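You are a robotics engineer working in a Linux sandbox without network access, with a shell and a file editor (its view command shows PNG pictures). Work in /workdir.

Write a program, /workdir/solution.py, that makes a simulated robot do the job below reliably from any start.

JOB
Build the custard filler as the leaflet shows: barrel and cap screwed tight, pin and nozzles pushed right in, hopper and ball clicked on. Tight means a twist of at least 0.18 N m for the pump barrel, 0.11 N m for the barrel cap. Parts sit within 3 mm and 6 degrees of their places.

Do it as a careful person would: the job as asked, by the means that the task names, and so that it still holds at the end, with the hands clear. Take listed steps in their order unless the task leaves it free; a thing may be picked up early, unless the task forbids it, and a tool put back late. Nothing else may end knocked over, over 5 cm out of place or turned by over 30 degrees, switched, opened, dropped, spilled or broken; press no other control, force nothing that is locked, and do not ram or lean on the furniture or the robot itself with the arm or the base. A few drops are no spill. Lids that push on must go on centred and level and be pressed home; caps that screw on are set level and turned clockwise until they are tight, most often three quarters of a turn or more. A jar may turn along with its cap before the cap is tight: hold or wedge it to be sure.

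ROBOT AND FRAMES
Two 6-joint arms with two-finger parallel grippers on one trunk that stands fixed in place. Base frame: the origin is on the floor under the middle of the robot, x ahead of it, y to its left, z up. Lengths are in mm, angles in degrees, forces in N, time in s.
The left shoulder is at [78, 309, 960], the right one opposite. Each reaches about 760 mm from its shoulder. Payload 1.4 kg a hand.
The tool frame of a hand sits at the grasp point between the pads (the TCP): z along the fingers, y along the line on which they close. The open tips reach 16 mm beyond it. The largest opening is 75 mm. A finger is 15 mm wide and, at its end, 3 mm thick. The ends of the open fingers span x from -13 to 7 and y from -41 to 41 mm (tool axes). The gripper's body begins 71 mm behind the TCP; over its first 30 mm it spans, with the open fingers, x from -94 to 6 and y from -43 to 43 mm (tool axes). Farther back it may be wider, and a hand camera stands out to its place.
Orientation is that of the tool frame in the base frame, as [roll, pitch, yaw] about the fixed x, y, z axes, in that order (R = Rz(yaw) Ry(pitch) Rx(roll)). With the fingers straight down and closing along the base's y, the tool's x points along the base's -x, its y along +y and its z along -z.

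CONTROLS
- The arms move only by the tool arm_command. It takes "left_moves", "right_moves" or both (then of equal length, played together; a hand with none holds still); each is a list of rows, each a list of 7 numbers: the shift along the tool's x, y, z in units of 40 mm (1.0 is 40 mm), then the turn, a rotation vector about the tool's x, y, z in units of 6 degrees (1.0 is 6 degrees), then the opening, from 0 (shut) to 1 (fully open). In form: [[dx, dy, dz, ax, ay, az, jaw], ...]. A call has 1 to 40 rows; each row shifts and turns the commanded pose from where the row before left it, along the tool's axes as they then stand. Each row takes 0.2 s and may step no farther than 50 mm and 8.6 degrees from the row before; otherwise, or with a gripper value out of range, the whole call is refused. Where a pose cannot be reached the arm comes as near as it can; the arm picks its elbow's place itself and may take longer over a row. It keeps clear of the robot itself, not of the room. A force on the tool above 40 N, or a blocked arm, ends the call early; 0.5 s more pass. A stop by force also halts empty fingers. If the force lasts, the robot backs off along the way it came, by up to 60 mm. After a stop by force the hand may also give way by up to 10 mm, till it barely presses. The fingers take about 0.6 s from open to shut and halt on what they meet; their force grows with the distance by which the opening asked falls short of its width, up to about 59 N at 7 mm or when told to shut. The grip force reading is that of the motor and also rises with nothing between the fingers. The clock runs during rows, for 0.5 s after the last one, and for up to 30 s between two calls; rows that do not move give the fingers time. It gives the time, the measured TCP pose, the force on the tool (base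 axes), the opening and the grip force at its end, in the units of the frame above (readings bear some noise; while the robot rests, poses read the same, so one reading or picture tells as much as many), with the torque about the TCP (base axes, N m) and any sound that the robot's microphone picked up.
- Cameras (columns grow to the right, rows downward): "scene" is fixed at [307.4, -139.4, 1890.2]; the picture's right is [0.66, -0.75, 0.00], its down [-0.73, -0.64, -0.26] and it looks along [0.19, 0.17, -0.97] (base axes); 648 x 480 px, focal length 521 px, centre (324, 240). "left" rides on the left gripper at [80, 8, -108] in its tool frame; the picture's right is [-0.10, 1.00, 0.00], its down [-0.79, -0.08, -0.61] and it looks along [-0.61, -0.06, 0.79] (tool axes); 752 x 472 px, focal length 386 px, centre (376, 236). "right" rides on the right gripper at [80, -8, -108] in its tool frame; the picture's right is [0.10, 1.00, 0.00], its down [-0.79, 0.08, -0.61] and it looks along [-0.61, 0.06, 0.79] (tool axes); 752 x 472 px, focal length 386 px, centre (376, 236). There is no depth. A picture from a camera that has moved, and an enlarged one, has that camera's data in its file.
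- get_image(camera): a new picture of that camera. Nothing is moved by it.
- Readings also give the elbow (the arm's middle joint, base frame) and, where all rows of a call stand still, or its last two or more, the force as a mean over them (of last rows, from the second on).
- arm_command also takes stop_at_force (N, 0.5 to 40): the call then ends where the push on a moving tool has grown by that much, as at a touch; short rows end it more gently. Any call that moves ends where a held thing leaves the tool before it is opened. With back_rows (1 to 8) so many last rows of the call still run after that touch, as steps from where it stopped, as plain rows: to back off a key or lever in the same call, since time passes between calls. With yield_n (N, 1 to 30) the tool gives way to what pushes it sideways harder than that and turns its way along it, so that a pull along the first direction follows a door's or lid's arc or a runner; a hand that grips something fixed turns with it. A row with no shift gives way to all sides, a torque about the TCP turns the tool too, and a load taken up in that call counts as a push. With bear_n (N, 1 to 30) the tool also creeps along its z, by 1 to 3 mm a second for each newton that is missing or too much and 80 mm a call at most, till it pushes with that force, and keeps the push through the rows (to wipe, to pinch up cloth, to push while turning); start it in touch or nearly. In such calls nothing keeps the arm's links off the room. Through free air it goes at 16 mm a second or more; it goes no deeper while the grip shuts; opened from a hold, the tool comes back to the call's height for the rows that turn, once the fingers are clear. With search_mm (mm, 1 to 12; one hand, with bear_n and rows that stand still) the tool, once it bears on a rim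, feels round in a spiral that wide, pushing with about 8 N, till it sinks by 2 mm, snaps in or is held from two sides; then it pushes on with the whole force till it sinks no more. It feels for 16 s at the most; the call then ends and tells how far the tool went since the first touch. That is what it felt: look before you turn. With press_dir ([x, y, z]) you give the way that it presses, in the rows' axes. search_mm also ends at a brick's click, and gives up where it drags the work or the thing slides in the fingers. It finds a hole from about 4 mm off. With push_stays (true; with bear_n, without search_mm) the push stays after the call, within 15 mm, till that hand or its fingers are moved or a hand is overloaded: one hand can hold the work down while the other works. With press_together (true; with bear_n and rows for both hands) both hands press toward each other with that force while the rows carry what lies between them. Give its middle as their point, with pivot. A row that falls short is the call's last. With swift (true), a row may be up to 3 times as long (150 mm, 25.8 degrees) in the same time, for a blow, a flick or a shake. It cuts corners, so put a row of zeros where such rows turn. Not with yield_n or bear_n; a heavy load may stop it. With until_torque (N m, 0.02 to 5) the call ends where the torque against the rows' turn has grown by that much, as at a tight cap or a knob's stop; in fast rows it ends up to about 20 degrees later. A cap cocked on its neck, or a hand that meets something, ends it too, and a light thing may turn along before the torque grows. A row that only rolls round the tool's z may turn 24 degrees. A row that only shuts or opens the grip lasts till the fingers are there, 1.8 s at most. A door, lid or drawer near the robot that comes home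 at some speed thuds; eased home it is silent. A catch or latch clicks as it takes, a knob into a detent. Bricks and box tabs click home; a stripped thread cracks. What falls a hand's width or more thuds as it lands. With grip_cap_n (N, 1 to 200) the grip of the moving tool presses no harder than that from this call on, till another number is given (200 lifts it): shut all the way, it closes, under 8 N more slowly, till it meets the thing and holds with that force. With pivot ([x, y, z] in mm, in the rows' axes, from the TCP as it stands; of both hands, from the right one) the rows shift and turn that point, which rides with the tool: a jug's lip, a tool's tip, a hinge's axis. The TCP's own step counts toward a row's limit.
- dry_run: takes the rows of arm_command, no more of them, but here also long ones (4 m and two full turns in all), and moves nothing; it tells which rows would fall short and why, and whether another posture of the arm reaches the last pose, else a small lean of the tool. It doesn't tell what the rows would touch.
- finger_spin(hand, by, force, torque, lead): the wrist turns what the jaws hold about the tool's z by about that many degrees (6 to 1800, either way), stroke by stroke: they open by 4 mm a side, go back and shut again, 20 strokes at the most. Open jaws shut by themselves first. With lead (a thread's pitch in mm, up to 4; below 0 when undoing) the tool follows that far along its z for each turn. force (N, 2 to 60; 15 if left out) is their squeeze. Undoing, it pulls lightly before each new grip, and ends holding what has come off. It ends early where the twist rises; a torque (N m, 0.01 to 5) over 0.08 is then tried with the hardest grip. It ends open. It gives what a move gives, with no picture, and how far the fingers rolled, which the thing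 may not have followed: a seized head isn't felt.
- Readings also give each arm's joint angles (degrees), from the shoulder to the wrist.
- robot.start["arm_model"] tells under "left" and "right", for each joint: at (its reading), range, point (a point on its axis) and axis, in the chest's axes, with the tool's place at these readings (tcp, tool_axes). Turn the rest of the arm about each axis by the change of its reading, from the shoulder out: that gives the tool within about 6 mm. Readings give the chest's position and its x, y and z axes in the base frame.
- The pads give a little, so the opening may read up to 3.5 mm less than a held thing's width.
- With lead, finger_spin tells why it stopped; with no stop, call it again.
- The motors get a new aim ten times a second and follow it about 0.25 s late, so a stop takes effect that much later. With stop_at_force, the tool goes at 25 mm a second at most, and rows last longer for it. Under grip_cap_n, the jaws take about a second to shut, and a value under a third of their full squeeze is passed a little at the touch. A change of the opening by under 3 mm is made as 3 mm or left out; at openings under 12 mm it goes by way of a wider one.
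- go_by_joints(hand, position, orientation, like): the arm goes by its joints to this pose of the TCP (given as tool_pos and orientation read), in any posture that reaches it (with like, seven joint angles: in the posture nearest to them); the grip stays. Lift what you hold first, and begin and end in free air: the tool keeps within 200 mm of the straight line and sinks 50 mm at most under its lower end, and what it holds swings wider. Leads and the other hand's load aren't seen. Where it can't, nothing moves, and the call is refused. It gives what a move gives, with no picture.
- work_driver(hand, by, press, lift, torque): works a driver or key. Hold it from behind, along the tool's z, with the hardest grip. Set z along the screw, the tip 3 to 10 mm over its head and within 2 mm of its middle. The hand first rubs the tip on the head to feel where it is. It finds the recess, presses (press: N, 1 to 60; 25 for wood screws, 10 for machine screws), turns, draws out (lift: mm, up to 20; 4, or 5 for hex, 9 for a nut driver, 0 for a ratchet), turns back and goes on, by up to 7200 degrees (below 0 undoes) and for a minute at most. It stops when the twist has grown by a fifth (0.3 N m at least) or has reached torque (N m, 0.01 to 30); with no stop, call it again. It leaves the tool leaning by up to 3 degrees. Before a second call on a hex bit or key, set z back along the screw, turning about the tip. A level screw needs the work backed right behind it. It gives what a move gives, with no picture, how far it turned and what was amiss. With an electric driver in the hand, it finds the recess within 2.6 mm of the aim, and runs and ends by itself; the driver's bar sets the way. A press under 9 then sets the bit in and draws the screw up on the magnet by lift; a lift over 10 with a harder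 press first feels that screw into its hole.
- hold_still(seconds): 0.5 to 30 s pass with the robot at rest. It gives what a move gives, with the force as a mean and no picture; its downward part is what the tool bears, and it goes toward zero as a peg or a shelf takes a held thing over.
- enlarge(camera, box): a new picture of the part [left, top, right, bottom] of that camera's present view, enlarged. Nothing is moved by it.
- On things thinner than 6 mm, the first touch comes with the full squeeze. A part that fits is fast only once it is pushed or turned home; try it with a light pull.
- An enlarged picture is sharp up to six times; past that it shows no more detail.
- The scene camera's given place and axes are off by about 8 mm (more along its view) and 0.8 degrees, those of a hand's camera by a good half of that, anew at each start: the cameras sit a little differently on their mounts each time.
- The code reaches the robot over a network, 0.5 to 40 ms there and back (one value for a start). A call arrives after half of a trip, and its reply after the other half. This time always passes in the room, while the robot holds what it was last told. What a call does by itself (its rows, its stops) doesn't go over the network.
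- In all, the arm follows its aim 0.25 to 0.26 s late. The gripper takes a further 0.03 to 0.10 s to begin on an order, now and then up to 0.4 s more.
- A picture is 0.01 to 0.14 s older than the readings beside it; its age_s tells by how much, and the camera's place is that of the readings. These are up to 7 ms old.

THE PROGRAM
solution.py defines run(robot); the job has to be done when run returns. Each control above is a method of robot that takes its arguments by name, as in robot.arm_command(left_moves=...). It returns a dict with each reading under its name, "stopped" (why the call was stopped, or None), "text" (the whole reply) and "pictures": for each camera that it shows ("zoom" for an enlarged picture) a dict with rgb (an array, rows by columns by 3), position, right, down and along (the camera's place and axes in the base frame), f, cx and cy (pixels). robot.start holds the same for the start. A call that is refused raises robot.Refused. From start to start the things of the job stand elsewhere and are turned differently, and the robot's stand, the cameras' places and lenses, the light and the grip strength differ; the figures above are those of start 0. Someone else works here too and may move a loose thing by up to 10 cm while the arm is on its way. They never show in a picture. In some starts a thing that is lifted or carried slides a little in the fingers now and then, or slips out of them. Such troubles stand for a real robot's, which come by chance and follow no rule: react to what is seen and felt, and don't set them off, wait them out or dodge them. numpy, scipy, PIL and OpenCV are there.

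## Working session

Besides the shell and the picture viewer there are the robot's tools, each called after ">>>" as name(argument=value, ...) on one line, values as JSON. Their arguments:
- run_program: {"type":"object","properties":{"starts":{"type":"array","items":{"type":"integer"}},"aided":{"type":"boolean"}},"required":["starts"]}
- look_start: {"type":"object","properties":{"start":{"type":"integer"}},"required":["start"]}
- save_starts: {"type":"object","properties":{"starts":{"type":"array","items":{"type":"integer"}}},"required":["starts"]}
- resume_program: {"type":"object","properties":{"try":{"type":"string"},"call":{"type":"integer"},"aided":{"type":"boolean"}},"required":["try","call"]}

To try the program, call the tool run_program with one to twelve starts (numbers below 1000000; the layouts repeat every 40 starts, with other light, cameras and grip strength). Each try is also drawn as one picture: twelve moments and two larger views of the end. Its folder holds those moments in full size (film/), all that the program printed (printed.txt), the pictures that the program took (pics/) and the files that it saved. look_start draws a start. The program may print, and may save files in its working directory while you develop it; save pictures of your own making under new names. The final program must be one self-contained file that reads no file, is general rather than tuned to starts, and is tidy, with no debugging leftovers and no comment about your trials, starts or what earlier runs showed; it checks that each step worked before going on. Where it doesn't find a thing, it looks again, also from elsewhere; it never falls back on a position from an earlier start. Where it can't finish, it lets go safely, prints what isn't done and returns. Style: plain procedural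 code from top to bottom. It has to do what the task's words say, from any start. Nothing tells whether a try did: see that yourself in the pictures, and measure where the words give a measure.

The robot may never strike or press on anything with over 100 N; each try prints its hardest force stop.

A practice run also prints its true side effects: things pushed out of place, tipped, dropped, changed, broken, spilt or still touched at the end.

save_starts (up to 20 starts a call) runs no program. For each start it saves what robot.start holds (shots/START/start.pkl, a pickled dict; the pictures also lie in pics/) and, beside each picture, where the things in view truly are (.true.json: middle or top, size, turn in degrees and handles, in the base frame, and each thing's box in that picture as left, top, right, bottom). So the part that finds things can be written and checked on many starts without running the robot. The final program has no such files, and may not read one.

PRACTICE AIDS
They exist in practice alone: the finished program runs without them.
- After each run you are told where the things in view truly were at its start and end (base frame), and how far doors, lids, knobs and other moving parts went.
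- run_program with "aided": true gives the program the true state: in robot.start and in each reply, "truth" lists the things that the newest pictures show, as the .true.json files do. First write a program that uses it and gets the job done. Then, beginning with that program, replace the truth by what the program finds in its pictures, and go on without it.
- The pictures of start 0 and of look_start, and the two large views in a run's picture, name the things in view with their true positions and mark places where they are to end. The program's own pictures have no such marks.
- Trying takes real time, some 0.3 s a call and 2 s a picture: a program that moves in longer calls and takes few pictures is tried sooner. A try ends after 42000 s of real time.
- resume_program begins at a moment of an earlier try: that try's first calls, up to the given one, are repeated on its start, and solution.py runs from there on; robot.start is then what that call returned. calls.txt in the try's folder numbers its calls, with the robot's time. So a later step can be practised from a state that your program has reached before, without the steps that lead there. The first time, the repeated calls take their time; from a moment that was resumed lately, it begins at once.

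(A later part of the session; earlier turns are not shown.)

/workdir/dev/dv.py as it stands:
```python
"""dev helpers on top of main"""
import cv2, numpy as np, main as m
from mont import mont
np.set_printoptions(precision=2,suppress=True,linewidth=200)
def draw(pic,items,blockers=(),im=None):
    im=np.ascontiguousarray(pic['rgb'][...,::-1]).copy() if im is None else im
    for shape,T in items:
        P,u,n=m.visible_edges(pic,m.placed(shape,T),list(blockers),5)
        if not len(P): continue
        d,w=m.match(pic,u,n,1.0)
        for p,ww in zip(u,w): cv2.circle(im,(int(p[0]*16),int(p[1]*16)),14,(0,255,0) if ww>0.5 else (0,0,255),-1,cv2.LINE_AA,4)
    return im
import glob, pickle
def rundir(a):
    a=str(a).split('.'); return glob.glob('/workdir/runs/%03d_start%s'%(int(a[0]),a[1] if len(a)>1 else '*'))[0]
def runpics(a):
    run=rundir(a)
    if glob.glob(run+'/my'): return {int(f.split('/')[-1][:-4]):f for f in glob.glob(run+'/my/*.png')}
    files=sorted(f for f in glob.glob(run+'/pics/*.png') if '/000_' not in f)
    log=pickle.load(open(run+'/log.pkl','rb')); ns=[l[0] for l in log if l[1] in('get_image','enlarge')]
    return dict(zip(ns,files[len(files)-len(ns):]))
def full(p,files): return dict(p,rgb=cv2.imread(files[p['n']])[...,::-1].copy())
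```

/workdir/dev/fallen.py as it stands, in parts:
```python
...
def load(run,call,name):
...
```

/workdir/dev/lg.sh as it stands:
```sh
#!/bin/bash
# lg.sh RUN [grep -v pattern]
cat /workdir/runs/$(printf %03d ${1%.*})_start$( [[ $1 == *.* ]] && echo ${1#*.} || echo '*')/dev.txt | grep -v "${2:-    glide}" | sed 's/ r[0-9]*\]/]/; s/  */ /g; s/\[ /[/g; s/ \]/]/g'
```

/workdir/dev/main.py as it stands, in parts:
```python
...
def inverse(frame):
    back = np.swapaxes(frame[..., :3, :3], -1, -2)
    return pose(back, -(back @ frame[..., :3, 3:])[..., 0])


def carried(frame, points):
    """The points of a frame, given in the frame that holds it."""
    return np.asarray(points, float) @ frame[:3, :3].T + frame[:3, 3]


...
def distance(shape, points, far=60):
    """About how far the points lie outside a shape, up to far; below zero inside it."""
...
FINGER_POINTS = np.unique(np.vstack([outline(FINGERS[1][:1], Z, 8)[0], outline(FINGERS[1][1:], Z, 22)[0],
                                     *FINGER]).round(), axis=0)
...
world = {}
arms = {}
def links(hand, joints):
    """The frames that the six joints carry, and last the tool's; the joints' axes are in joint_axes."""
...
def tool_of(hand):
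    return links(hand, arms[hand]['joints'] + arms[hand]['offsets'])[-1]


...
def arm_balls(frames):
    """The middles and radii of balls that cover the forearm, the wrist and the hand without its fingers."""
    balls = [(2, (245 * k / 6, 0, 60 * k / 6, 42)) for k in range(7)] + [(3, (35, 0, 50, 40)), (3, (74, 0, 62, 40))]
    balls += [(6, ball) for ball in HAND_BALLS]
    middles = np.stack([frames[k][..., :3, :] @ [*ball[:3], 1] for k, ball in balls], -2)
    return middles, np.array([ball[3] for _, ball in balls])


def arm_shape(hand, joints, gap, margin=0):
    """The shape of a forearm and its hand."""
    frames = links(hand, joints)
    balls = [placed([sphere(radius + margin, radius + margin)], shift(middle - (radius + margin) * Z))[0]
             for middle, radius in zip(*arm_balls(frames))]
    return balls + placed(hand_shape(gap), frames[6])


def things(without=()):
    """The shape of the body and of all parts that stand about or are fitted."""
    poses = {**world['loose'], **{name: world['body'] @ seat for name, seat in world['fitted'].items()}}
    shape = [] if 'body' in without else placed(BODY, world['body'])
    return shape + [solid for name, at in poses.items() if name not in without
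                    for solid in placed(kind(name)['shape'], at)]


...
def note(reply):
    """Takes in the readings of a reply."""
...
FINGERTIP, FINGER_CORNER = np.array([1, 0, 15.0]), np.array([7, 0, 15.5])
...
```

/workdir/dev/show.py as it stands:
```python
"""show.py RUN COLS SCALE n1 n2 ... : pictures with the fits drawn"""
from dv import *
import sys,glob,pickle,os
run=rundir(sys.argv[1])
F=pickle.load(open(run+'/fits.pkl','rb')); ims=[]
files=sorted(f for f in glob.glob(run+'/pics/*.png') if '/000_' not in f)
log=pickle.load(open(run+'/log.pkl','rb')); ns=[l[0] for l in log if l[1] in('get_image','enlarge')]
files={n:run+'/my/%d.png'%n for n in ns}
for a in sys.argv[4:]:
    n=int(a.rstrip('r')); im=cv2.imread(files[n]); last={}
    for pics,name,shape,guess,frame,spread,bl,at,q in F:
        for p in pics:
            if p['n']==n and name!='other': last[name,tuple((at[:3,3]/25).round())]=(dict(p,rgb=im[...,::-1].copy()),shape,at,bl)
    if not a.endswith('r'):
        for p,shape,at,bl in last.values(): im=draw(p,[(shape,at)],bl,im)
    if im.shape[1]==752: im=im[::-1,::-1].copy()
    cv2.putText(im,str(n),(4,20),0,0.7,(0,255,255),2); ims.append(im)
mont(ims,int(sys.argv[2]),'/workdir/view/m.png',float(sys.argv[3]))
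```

```bash
cd /workdir/dev; cat > t37.py <<'EOF'
import pickle,numpy as np, st, main as m, sys, wrap
from main import *
np.set_printoptions(suppress=True,linewidth=200,precision=1)
for run,s,c0,c1 in (('68.46',1178,1182,1202),('66.55',None,1430,1458)):
  import glob,dv
  d=dv.rundir(run)
  s=max(int(p.split('_')[-1][:-4]) for p in glob.glob(d+'/state_*.pkl') if int(p.split('_')[-1][:-4])<c0)
  st.load(run,s)
  L=pickle.load(open(d+'/log.pkl','rb'))
  for n,name,k,r in L:
    if c0<=n<=c1 and name=='arm_command':
        note(r); B=inverse(world['body'])
        sh=arm_shape('left',arms['left']['joints']+arms['left']['offsets'],0)
        fr=links('right',arms['right']['joints']+arms['right']['offsets']); mid,rad=arm_balls(fr)
        fing=FINGER_POINTS+[0,9.5,0]; pts=carried(fr[6],np.vstack([fing,fing*[1,-1,1]]))
        print(n,'L',carried(B@tool_of('left'),FINGER_CORNER),(B@tool_of('left'))[:3,2]*10,r['left_force'],'R',carried(B@tool_of('right'),FINGERTIP),(B@tool_of('right'))[:3,2]*10,r['right_force'],r['right_ft_torque'],'gap arms %.0f'%(distance(sh,mid)-rad).min(),'fingers-things %.1f'%distance(things(),pts).min())
EOF
python3 t37.py; python3 show.py 68.46 2 1 1201 1202 1254 1255
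```

```text
1182 L [-108.3  -66.8   -0.1] [ 4.4  5.3 -7.2] [-5.9, 3.2, 28.2] R [ 35.1 -82.8  40.8] [ 0.   7.1 -7.1] [2.2, 1.2, -1.1] [-0.04, 0.08, 0.01] gap arms 16 fingers-things 5.0
1183 L [-107.3  -67.1   -0.2] [ 4.5  5.3 -7.2] [-4.2, 1.9, 27.8] R [ 35.  -81.2  40.3] [ 0.   7.2 -7. ] [-2.9, 0.3, 1.3] [-0.03, 0.01, 0.0] gap arms 16 fingers-things 4.6
1187 L [-107.3  -66.9   -0.3] [ 4.5  5.3 -7.2] [-3.4, 1.3, 27.0] R [ 35.  -78.1  40.8] [ 0.   7.2 -6.9] [-7.1, 0.3, 0.1] [0.01, 0.02, 0.0] gap arms 16 fingers-things 5.3
1191 L [-107.2  -66.7   -0.2] [ 4.5  5.3 -7.2] [-3.4, 1.6, 27.7] R [ 35.1 -69.7  41.2] [ 0.   7.3 -6.8] [-8.7, 0.1, -2.2] [-0.03, 0.18, 0.02] gap arms 16 fingers-things 5.9
1195 L [-105.8  -62.1   -0.3] [ 4.5  5.4 -7.1] [-0.8, 0.2, 23.6] R [ 35.7 -61.7  41.6] [ 0.   7.4 -6.7] [-14.5, -0.8, -2.0] [-0.01, 0.04, 0.01] gap arms 16 fingers-things 0.8
1199 L [-105.6  -61.6   -0.4] [ 4.5  5.4 -7.1] [-0.1, 0.5, 23.5] R [ 36.4 -60.2  42.2] [ 0.1  7.3 -6.8] [-20.3, -1.6, -0.7] [0.04, 0.03, -0.02] gap arms 16 fingers-things -0.7
1430 L [ -72.5 -121.6    3.1] [ 2.4  4.1 -8.8] [-0.6, 0.1, 28.1] R [ 85.4 -83.2  42.4] [-0.4  7.1 -7. ] [-1.0, -0.5, 2.4] [0.0, 0.06, 0.02] gap arms 16 fingers-things 7.6
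1431 L [ -72.4 -121.3    3. ] [ 2.4  4.1 -8.8] [-1.1, -0.2, 29.6] R [ 85.8 -82.1  42.8] [-0.5  7.2 -6.9] [-5.1, -1.4, 2.2] [-0.05, 0.04, 0.01] gap arms 16 fingers-things 8.0
1435 L [ -72.4 -121.3    3. ] [ 2.4  4.1 -8.8] [-1.1, 0.1, 29.0] R [ 85.9 -80.7  43.8] [-0.5  7.3 -6.9] [-7.8, 0.5, 1.4] [-0.09, 0.11, -0.02] gap arms 16 fingers-things 8.9
1439 L [ -72.3 -121.1    3. ] [ 2.4  4.1 -8.8] [0.3, 0.1, 27.3] R [ 86.9 -77.9  44.8] [-0.4  7.3 -6.8] [-11.9, -0.8, 0.1] [-0.02, 0.18, 0.03] gap arms 16 fingers-things 10.0
1443 L [ -72.3 -121.     3.1] [ 2.4  4.1 -8.8] [-0.6, 0.1, 27.2] R [ 87.4 -74.3  45.7] [-0.4  7.4 -6.7] [-15.2, -0.8, -0.8] [0.01, 0.18, 0.01] gap arms 16 fingers-things 11.0
1447 L [ -72.2 -120.9    3.1] [ 2.4  4.1 -8.8] [0.3, 0.5, 28.7] R [ 88.5 -66.3  46.6] [-0.4  7.5 -6.6] [-17.2, 0.3, -2.6] [0.0, 0.31, 0.04] gap arms 16 fingers-things 5.4
1451 L [ -72.  -120.7    2.9] [ 2.4  4.1 -8.8] [0.4, -0.3, 28.0] R [ 89.3 -57.7  47.8] [-0.4  7.6 -6.5] [-21.4, -0.9, -3.4] [0.06, 0.12, 0.21] gap arms 16 fingers-things -1.2
1455 L [ -71.9 -120.3    2.8] [ 2.4  4.1 -8.8] [0.7, -0.6, 27.5] R [ 90.2 -55.9  48.4] [-0.4  7.6 -6.4] [-27.3, -1.7, -0.7] [0.06, 0.31, 0.14] gap arms 16 fingers-things -1.1
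```

View /workdir/view/m.png

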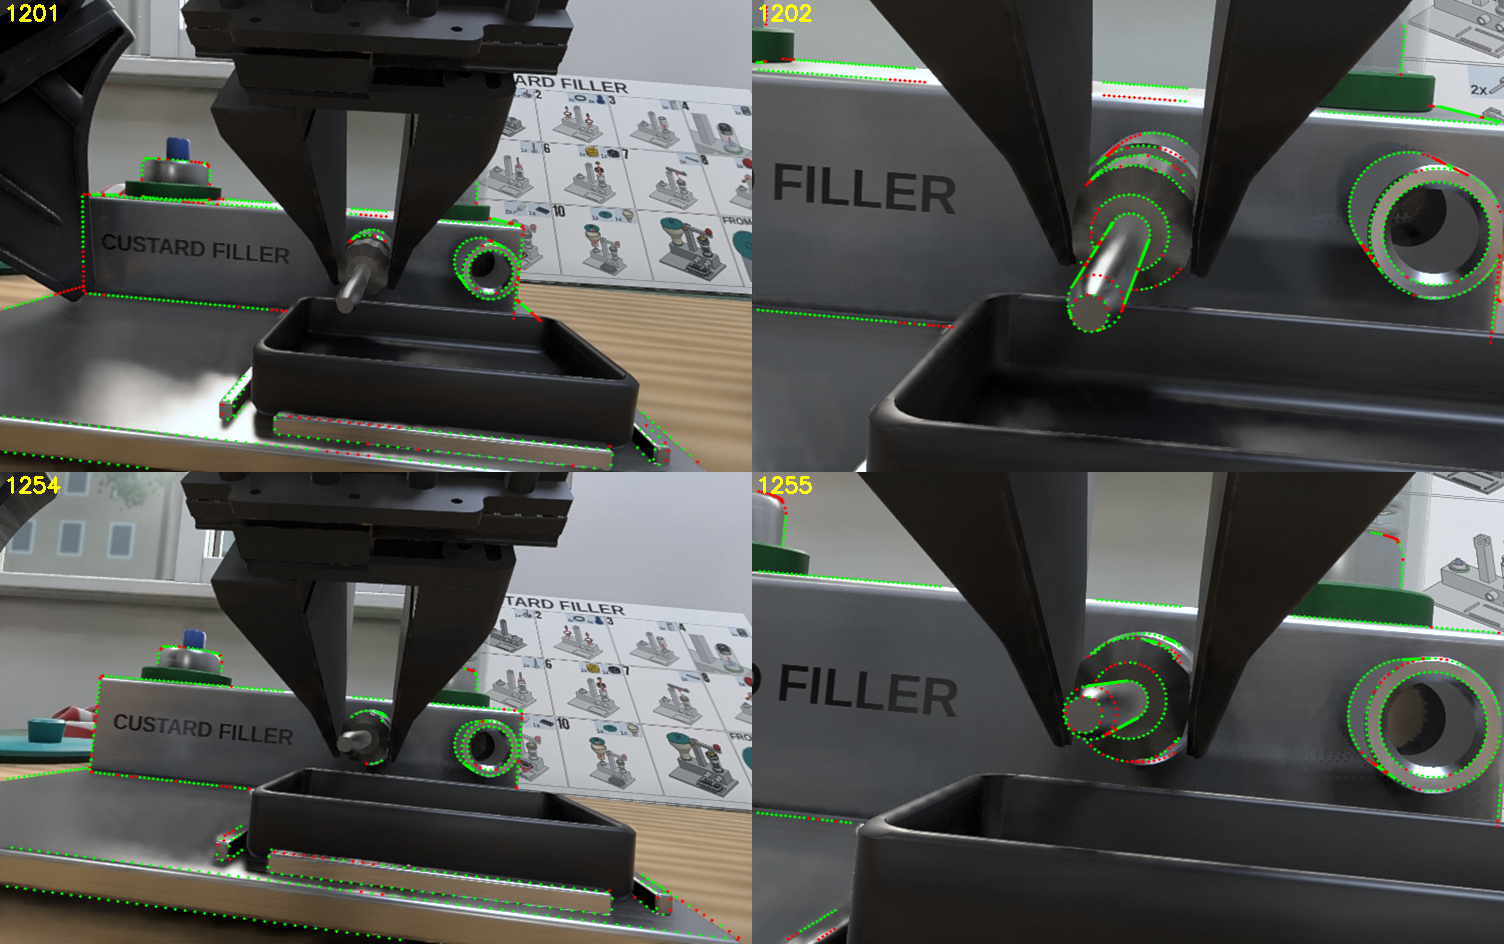

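```bash
cd /workdir/dev; ./lg.sh 68.57 zzz | sed -n '/STATE ball/,/^\[1152/p;/STATE tray/,/^\[1269/p' | grep -v "TRUTH" | cut -c1-190 | head -110; python3 show.py 68.57 3 0.66 1185 1190 1205 1210 1224 1229 1239 1244 1259
```

```text
[1093 1377s] STATE ball
[1093 1377s] grasp tray right tilt 26 3.02 True
[1097 1383s] fit tray [1097] q 0.68 d [-0.3 -0.6 5.1 -0.5 -0. 1.3]
[1099 1386s] glide [0.2 1.8 1.1 -2.9 1.2 0.7] err [-0.3 -0.06 0.24 -0.11 -0.15 0.03] aim-read [0.14 0.2 0.93 -0.59 0.44 0.45] L
[1101 1387s] fit tray [1101] q 0.64 d [-0.1 -1.8 -1.3 -0.1 0.8 -2.2]
[1102 1388s] glide [0.1 3.8 -0.2 -3. 1.5 2.] err [-0.03 0.03 0.72 -0.01 0.15 0.03] aim-read [0.14 0.26 -0.08 -0.55 0.66 0.46] 
[1103 1389s] pick miss [-8. 0.1 -0.4 0.1 -1. 0.]
[1105 1392s] gap 2.1 for 2.4 [-10.3 1. -0.9 0.1 -1.2 0.]
[1106 1393s] glide [0. -3.9 -1.5 5.4 0. 0.] err [-0.16 -0.41 0.56 0.07 0. -0.16] aim-read [0.06 -1.29 -0.24 0.67 -0.13 -0.01] 
[1108 1394s] fit tray [1108] q 0.29 d [0. -0. -0. 0. -0. 0.]
[1108 1394s] fit tray [1108] q 0.72 d [-0.2 -0. -2.6 -0.8 -0.6 -0.7]
[1108 1394s] pinch tray [0. 10.1 3.1]
[1109 1396s] glide [-0.2 2.7 1.8 -4.2 0. -0.2] err [-0.14 -0.21 0.12 -0.23 0. -0.05] aim-read [-0.13 0.01 0.93 -0.77 -0.02 -0.18] 
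[1113 1400s] glide [0. -5.3 -2.2 7.5 0. 0.] err [-0. -0.33 0.7 -0.15 0.11 -0.15] aim-read [0.09 -1.22 -0.1 0.45 -0.02 0.] 
[1113 1400s] grasp tray right tilt 26 3.09 True
[1117 1403s] fit tray [1117] q 0.70 d [1.1 0.8 1.2 -0.2 -0.2 1.8]
[1119 1405s] glide [0.2 1.6 1.3 -3.1 1.2 0.6] err [-0.28 -0.01 0.32 -0.46 -0.11 -0.14] aim-read [0.16 0.22 1.12 -1. 0.4 0.3] L
[1121 1406s] fit tray [1121] q 0.69 d [0.1 0. -0.1 0.1 0.9 -2.]
[1122 1408s] glide [0.3 3.5 -0.2 -2.7 1.5 1.9] err [-0.22 0.18 0.9 0.06 0.07 0.11] aim-read [0.21 0.4 0.1 -0.7 0.53 0.54] 
[1123 1409s] pick miss [-5.7 1.9 0.1 -0.1 -0.8 0.]
[1125 1411s] gap 2.1 for 2.4 [-6.7 2. -0.3 -0.1 -0.9 0.]
[1126 1413s] glide [0. -3.9 -1.4 5.4 0. 0.] err [-0.13 -0.35 0.52 -0.15 0. -0.14] aim-read [0.03 -1.24 -0.28 0.45 -0.22 0.01] 
[1128 1414s] fit tray [1128] q 0.27 d [0. -0. 0. 0. 0. 0.]
[1128 1414s] fit tray [1128] q 0.73 d [-0.3 -0.1 -1.5 -0.5 -1. -0.5]
[1128 1414s] pinch tray [-0.1 6.4 1.8]
[1129 1415s] glide [-0.1 2.8 1.7 -4.4 0. -0.1] err [-0.09 -0.07 -0.17 0.04 0.07 0.03] aim-read [-0.08 0.15 0.79 -0.73 0.04 -0.09] 
[1133 1419s] glide [0. -5.4 -2.2 7.5 0. 0.] err [0. -0.44 0.68 -0.17 0.12 -0.09] aim-read [0.13 -1.32 -0.12 0.43 -0.03 0.06] 
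[1133 1419s] grasp tray right tilt 26 3.09 True
[1137 1422s] fit tray [1137] q 0.69 d [1.9 2.6 0.2 -0.2 -0.5 1.8]
[1139 1425s] glide [0.2 2. 0.3 -1.9 1.1 0.3] err [-0.26 -0.09 -0.04 0.18 0.04 -0.14] aim-read [0.17 0.13 0.93 -0.59 0.5 0.3] L
[1141 1426s] fit tray [1141] q 0.68 d [0.5 -1.4 -1.4 -0.3 0.3 -2.3]
[1142 1427s] glide [0.1 3.6 -0.1 -3.3 1.6 2.1] err [-0.1 0.16 -0.11 0.01 -0.15 -0.07] aim-read [0.04 0.34 0.04 -0.66 0.32 0.36] 
[1143 1428s] pick miss [-1.3 0.3 -1.5 0.1 -0.1 -0.]
[1145 1431s] gap 2.1 for 2.4 [-2.5 0.2 -2.2 0.4 -0.3 -0.2]
[1146 1432s] glide [0. -4. -1.4 5.4 0. 0.] err [-0.17 -0.42 0.69 -0.28 0. -0.13] aim-read [0.05 -1.31 -0.11 0.32 -0.08 0.02] 
[1148 1433s] fit tray [1148] q 0.26 d [-0. 0. 0. 0. 0. 0.]
[1148 1433s] fit tray [1148] q 0.74 d [0.4 -0.1 -3. -0.2 -0.6 -0.8]
[1148 1433s] pinch tray [-0.1 2.9 0.5]
[1152 1449s] fit body [1151] q 0.64 d [2.4 0.4 -0.5 -0.3 1.3 -0.5]
[1181 1476s] STATE tray
[1181 1476s] grasp nozzle 1 right tilt 2 0.12 False
[1185 1490s] fit nozzle [1185] q 0.56 d [-0.8 6.1 1.8 -0.9 -0.8 0.2]
[1187 1493s] glide [-0.1 1.8 0.7 -2.7 1.3 0.5] err [-0.09 0.12 -0.27 0.24 -0.16 -0.66] aim-read [-0.06 0.19 0.53 -0.16 0.53 0.02] L
[1189 1494s] fit nozzle [1189] q 0.55 d [-0.6 -0.7 0.7 0.1 0.1 -0.2]
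[1190 1495s] glide [-0.3 3. 0.5 -3.5 -0.1 -0.6] err [-0.26 -0.18 0. 0.03 -0.09 -0.49] aim-read [-0.33 -0.05 0.66 -0.26 -0.04 -0.62] 
[1191 1496s] pick miss [-0.6 0.5 -0.3 0.1 -0. -0.2]
[1193 1498s] gap 18.6 for 19.8 [-0.7 -0.5 -0.3 0.8 0. 1.1]
[1194 1499s] glide [0. -4.5 -1.6 6.1 0. 0.] err [-0.18 0.22 1. 0.29 -0.18 -0.65] aim-read [0.04 -0.66 0.2 0.89 -0.25 -0.38] 
[1196 1500s] fit nozzle [1196] q 0.39 d [0. 0. -0. -0. -0. 0.]
[1196 1500s] fit nozzle [1196] q 0.62 d [0.4 -0. -1.3 0. 1.2 -0.7]
[1196 1500s] pinch nozzle 1 [-0. 1.2 -1.1]
[1198 1504s] glide [-0.4 6. 2.3 -7.7 0. -0.2] err [-0.34 1.73 0.65 -2.18 0.04 -0.02] aim-read [-0.33 1.86 1.32 -2.46 -0. -0.14] 
[1201 1507s] glide [0. -5.1 -1.8 6.9 0. 0.] err [-0.09 -0.38 0.49 0.2 0. -0.11] aim-read [0.1 -1.26 -0.32 0.8 -0.01 0.16] 
[1201 1507s] grasp nozzle 1 right tilt 34 0.36 True
[1205 1517s] fit nozzle [1205] q 0.56 d [2.4 -0.1 0.3 0.1 0.1 0.4]
[1207 1520s] glide [0. 2.2 0.6 -2.5 0.9 0.2] err [-0.21 -0.29 -0.05 0.35 0.03 -0.64] aim-read [-0.33 -0.16 0.62 0.06 0.64 0.03] L
[1209 1520s] fit nozzle [1209] q 0.54 d [0.7 0.2 0.7 -0. 0. -0.3]
[1210 1522s] glide [-0.1 3. 0.9 -4.4 0. -0.1] err [-0.64 0.99 -0.24 -0.99 0.34 -1.21] aim-read [-0.32 0.98 0.43 -1.1 0.48 -0.87] 
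[1211 1523s] pick miss [-7.7 12.7 1.6 -3.5 -2. 0.9]
[1213 1524s] gap 0.0 for 19.8 [-14.6 13. 1.2 -3.9 -3.2 0.9]
[1216 1528s] glide [0. -7.3 -1.6 8.9 0. 0.] err [-0.32 -0.49 0.59 0.24 0.01 -0.6] aim-read [-0.09 -1.37 -0.21 0.84 -0.05 -0.32] 
[1216 1528s] grasp nozzle 1 right tilt 34 0.36 True
[1220 1535s] fit nozzle [1220] q 0.54 d [12.1 11.8 -0.6 0.3 0.3 10.5]
[1220 1535s] grasp nozzle 1 right tilt 34 0.36 True
[1224 1544s] fit nozzle [1224] q 0.61 d [-0.1 -1. -0.6 0.2 0.2 -0.1]
[1226 1546s] glide [-0. 2.4 0.9 -3.7 0.9 0.2] err [-0.04 -0.39 -0.13 0.25 0.03 -0.35] aim-read [0.01 -0.4 0.54 0.14 0.66 0.33] L
[1228 1547s] fit nozzle [1228] q 0.60 d [0.7 0.6 0.7 -0.1 -0.2 -0.1]
[1229 1548s] glide [0. 3.4 1.3 -5.2 -0.1 -0.1] err [-0.16 0.41 0.21 -0.89 -0.1 -0.13] aim-read [-0.08 0.2 0.81 -0.87 -0.05 -0.26] 
[1230 1550s] pick miss [-2.9 3.2 -4.3 -0.5 -0.1 1.]
[1232 1556s] gap 24.9 for 19.8 [-2.5 6.6 -5.9 -1. 0.2 2.7]
[1235 1559s] glide [0. -8. -2.6 10.6 0. 0.] err [-0. 0.15 0.04 0.35 0. -0.23] aim-read [0.02 -0.73 -0.76 0.95 -0.07 0.04] 
[1235 1559s] grasp nozzle 1 right tilt 34 0.36 True
[1239 1567s] fit nozzle [1239] q 0.57 d [-1. 2.6 -0.1 0.1 0.2 -6.]
[1241 1570s] glide [0. 3. 0.7 -3.7 0.8 0.4] err [0.01 0.03 -0.2 0.09 0.14 -0.39] aim-read [0.05 -0.17 0.4 0.11 0.78 0.28] L
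[1243 1571s] fit nozzle [1243] q 0.57 d [1.1 0.4 0.2 -0.1 -0.1 -0.2]
[1244 1572s] glide [0.2 4.3 1.3 -6.1 0.1 0.2] err [-0.47 0.58 0.08 -0.61 -0.13 -0.56] aim-read [-0.03 0.38 0.59 -0.55 0.58 0.12] 
[1245 1573s] pick miss [-3.4 3.6 -3.6 -0.7 -0.4 1.1]
[1247 1579s] gap 23.7 for 19.8 [-6.2 4.3 -5.1 -0.8 -0.9 2.1]
[1250 1582s] glide [0. -8.7 -2.8 11.5 0. 0.] err [-0.21 -0.1 0.09 0.7 -0. -0.48] aim-read [-0.15 -0.98 -0.71 1.3 -0.06 -0.21] 
[1250 1582s] grasp nozzle 1 right tilt 34 0.36 True
[1254 1592s] fit nozzle [1254] q 0.53 d [-0. 1.4 -0.4 -0. -0. -0.4]
[1256 1594s] glide [0.1 2.4 0.9 -3.1 1.1 0.6] err [0.08 0.13 -0.12 0.12 -0.12 -0.74] aim-read [-0.06 -0.07 0.38 0.18 0.59 -0.07] L
[1258 1595s] fit nozzle [1258] q 0.49 d [0.9 -0.1 1. -0.2 -0.2 -0.3]
[1259 1597s] glide [0.1 3.4 0.8 -4.6 -0.3 -0.2] err [-0.5 0.73 0.19 -0.9 0.9 -0.19] aim-read [-0.07 0.6 0.63 -0.78 0.14 -0.32] 
[1260 1598s] pick miss [-7.1 8.3 -2.5 -1.6 -1.3 0.7]
[1262 1599s] gap 18.6 for 19.8 [-13.5 3.3 -3.6 -0.8 -1.9 -0.5]
[1263 1601s] glide [0. -5.2 -0.9 6.1 0. 0.] err [0. -0.51 0.44 0.34 -0. -0.4] aim-read [0.03 -1.39 -0.36 0.94 -0.05 -0.13] 
[1265 1602s] fit nozzle [1265] q 0.09 d [0. 0. -0. -0. 0. 0.]
[1265 1602s] fit nozzle [1265] q 0.19 d [-1.8 -0.2 -2. -0.6 2. -1.]
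[1265 1602s] fit nozzle [1265] q 0.62 d [-8.7 0.2 1.2 -1.9 3.5 -1.6]
[1265 1602s] pinch nozzle 1 [0. 2.5 6.3]
[1269 1612s] fit body [1268] q 0.60 d [1.9 -0.6 0.1 -1. 0.1 0.1]Traceback (most recent call last):
  File "/workdir/dev/show.py", line 10, in <module>
    n=int(a.rstrip('r')); im=cv2.imread(files[n]); last={}
                                        ~~~~~^^^
KeyError: 1190
```

View /workdir/view/m.png

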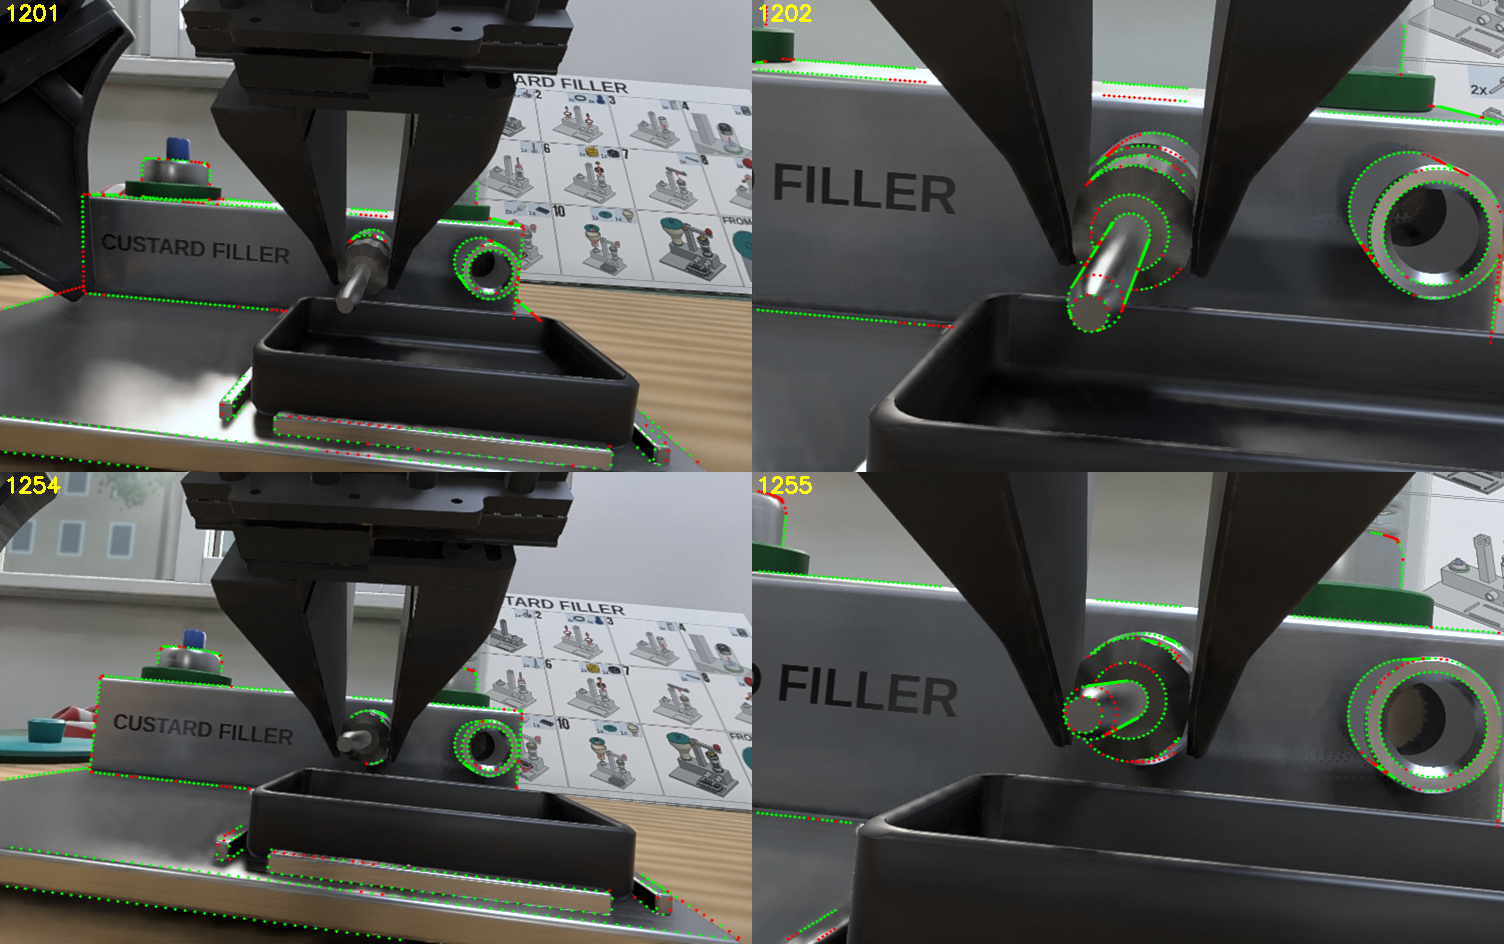

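```bash
cd /workdir/dev; wc -l src/*; ls; cat src/g_handling.py 2>/dev/null | head -0; ls src
```

```text
   225 src/a_geometry.py
    87 src/b_kit.py
   152 src/c_vision.py
   366 src/d_arm.py
   307 src/e_looking.py
   220 src/f_planning.py
   614 src/g_handling.py
   142 src/h_job.py
  2113 total
__pycache__
all3.pkl
ba.py
ba2.py
ba3.py
base.py
body0.pkl
body0.py
body1.pkl
build.py
cal24.pkl
calls.py
cams2.pkl
col.py
data.py
drift.py
dv.py
e.py
e1.py
ed.py
ex1.py
fallen.py
final.py
fine.py
fing.py
geo.py
go.py
kerr.py
kin0.py
layout.pkl
leaf.py
lg.sh
m1.py
main.py
mont.py
montf.py
ref.py
rows.py
show.py
sm.sh
springs.pkl
src
src_v10
src_v11
src_v12
src_v13
src_v14
src_v6
src_v7
src_v8
src_v9
st.py
stiff.py
t1.py
t10.py
t11.py
t12.py
t13.py
t14.py
t15.py
t16.py
t17.py
t18.py
t19.py
t2.py
t20.py
t21.py
t22.py
t23.py
t24.py
t25.py
t26.py
t27.py
t28.py
t29.py
t3.py
t30.py
t31.py
t32.py
t33.py
t34.py
t35.py
t36.py
t37.py
t4.py
t5.py
t6.py
t7.py
t8.py
t9.py
t_route.py
tp.py
tq.py
tr.py
ts.py
wrap.py
wt.py
zooms.sh
a_geometry.py
b_kit.py
c_vision.py
d_arm.py
e_looking.py
f_planning.py
g_handling.py
h_job.py
```

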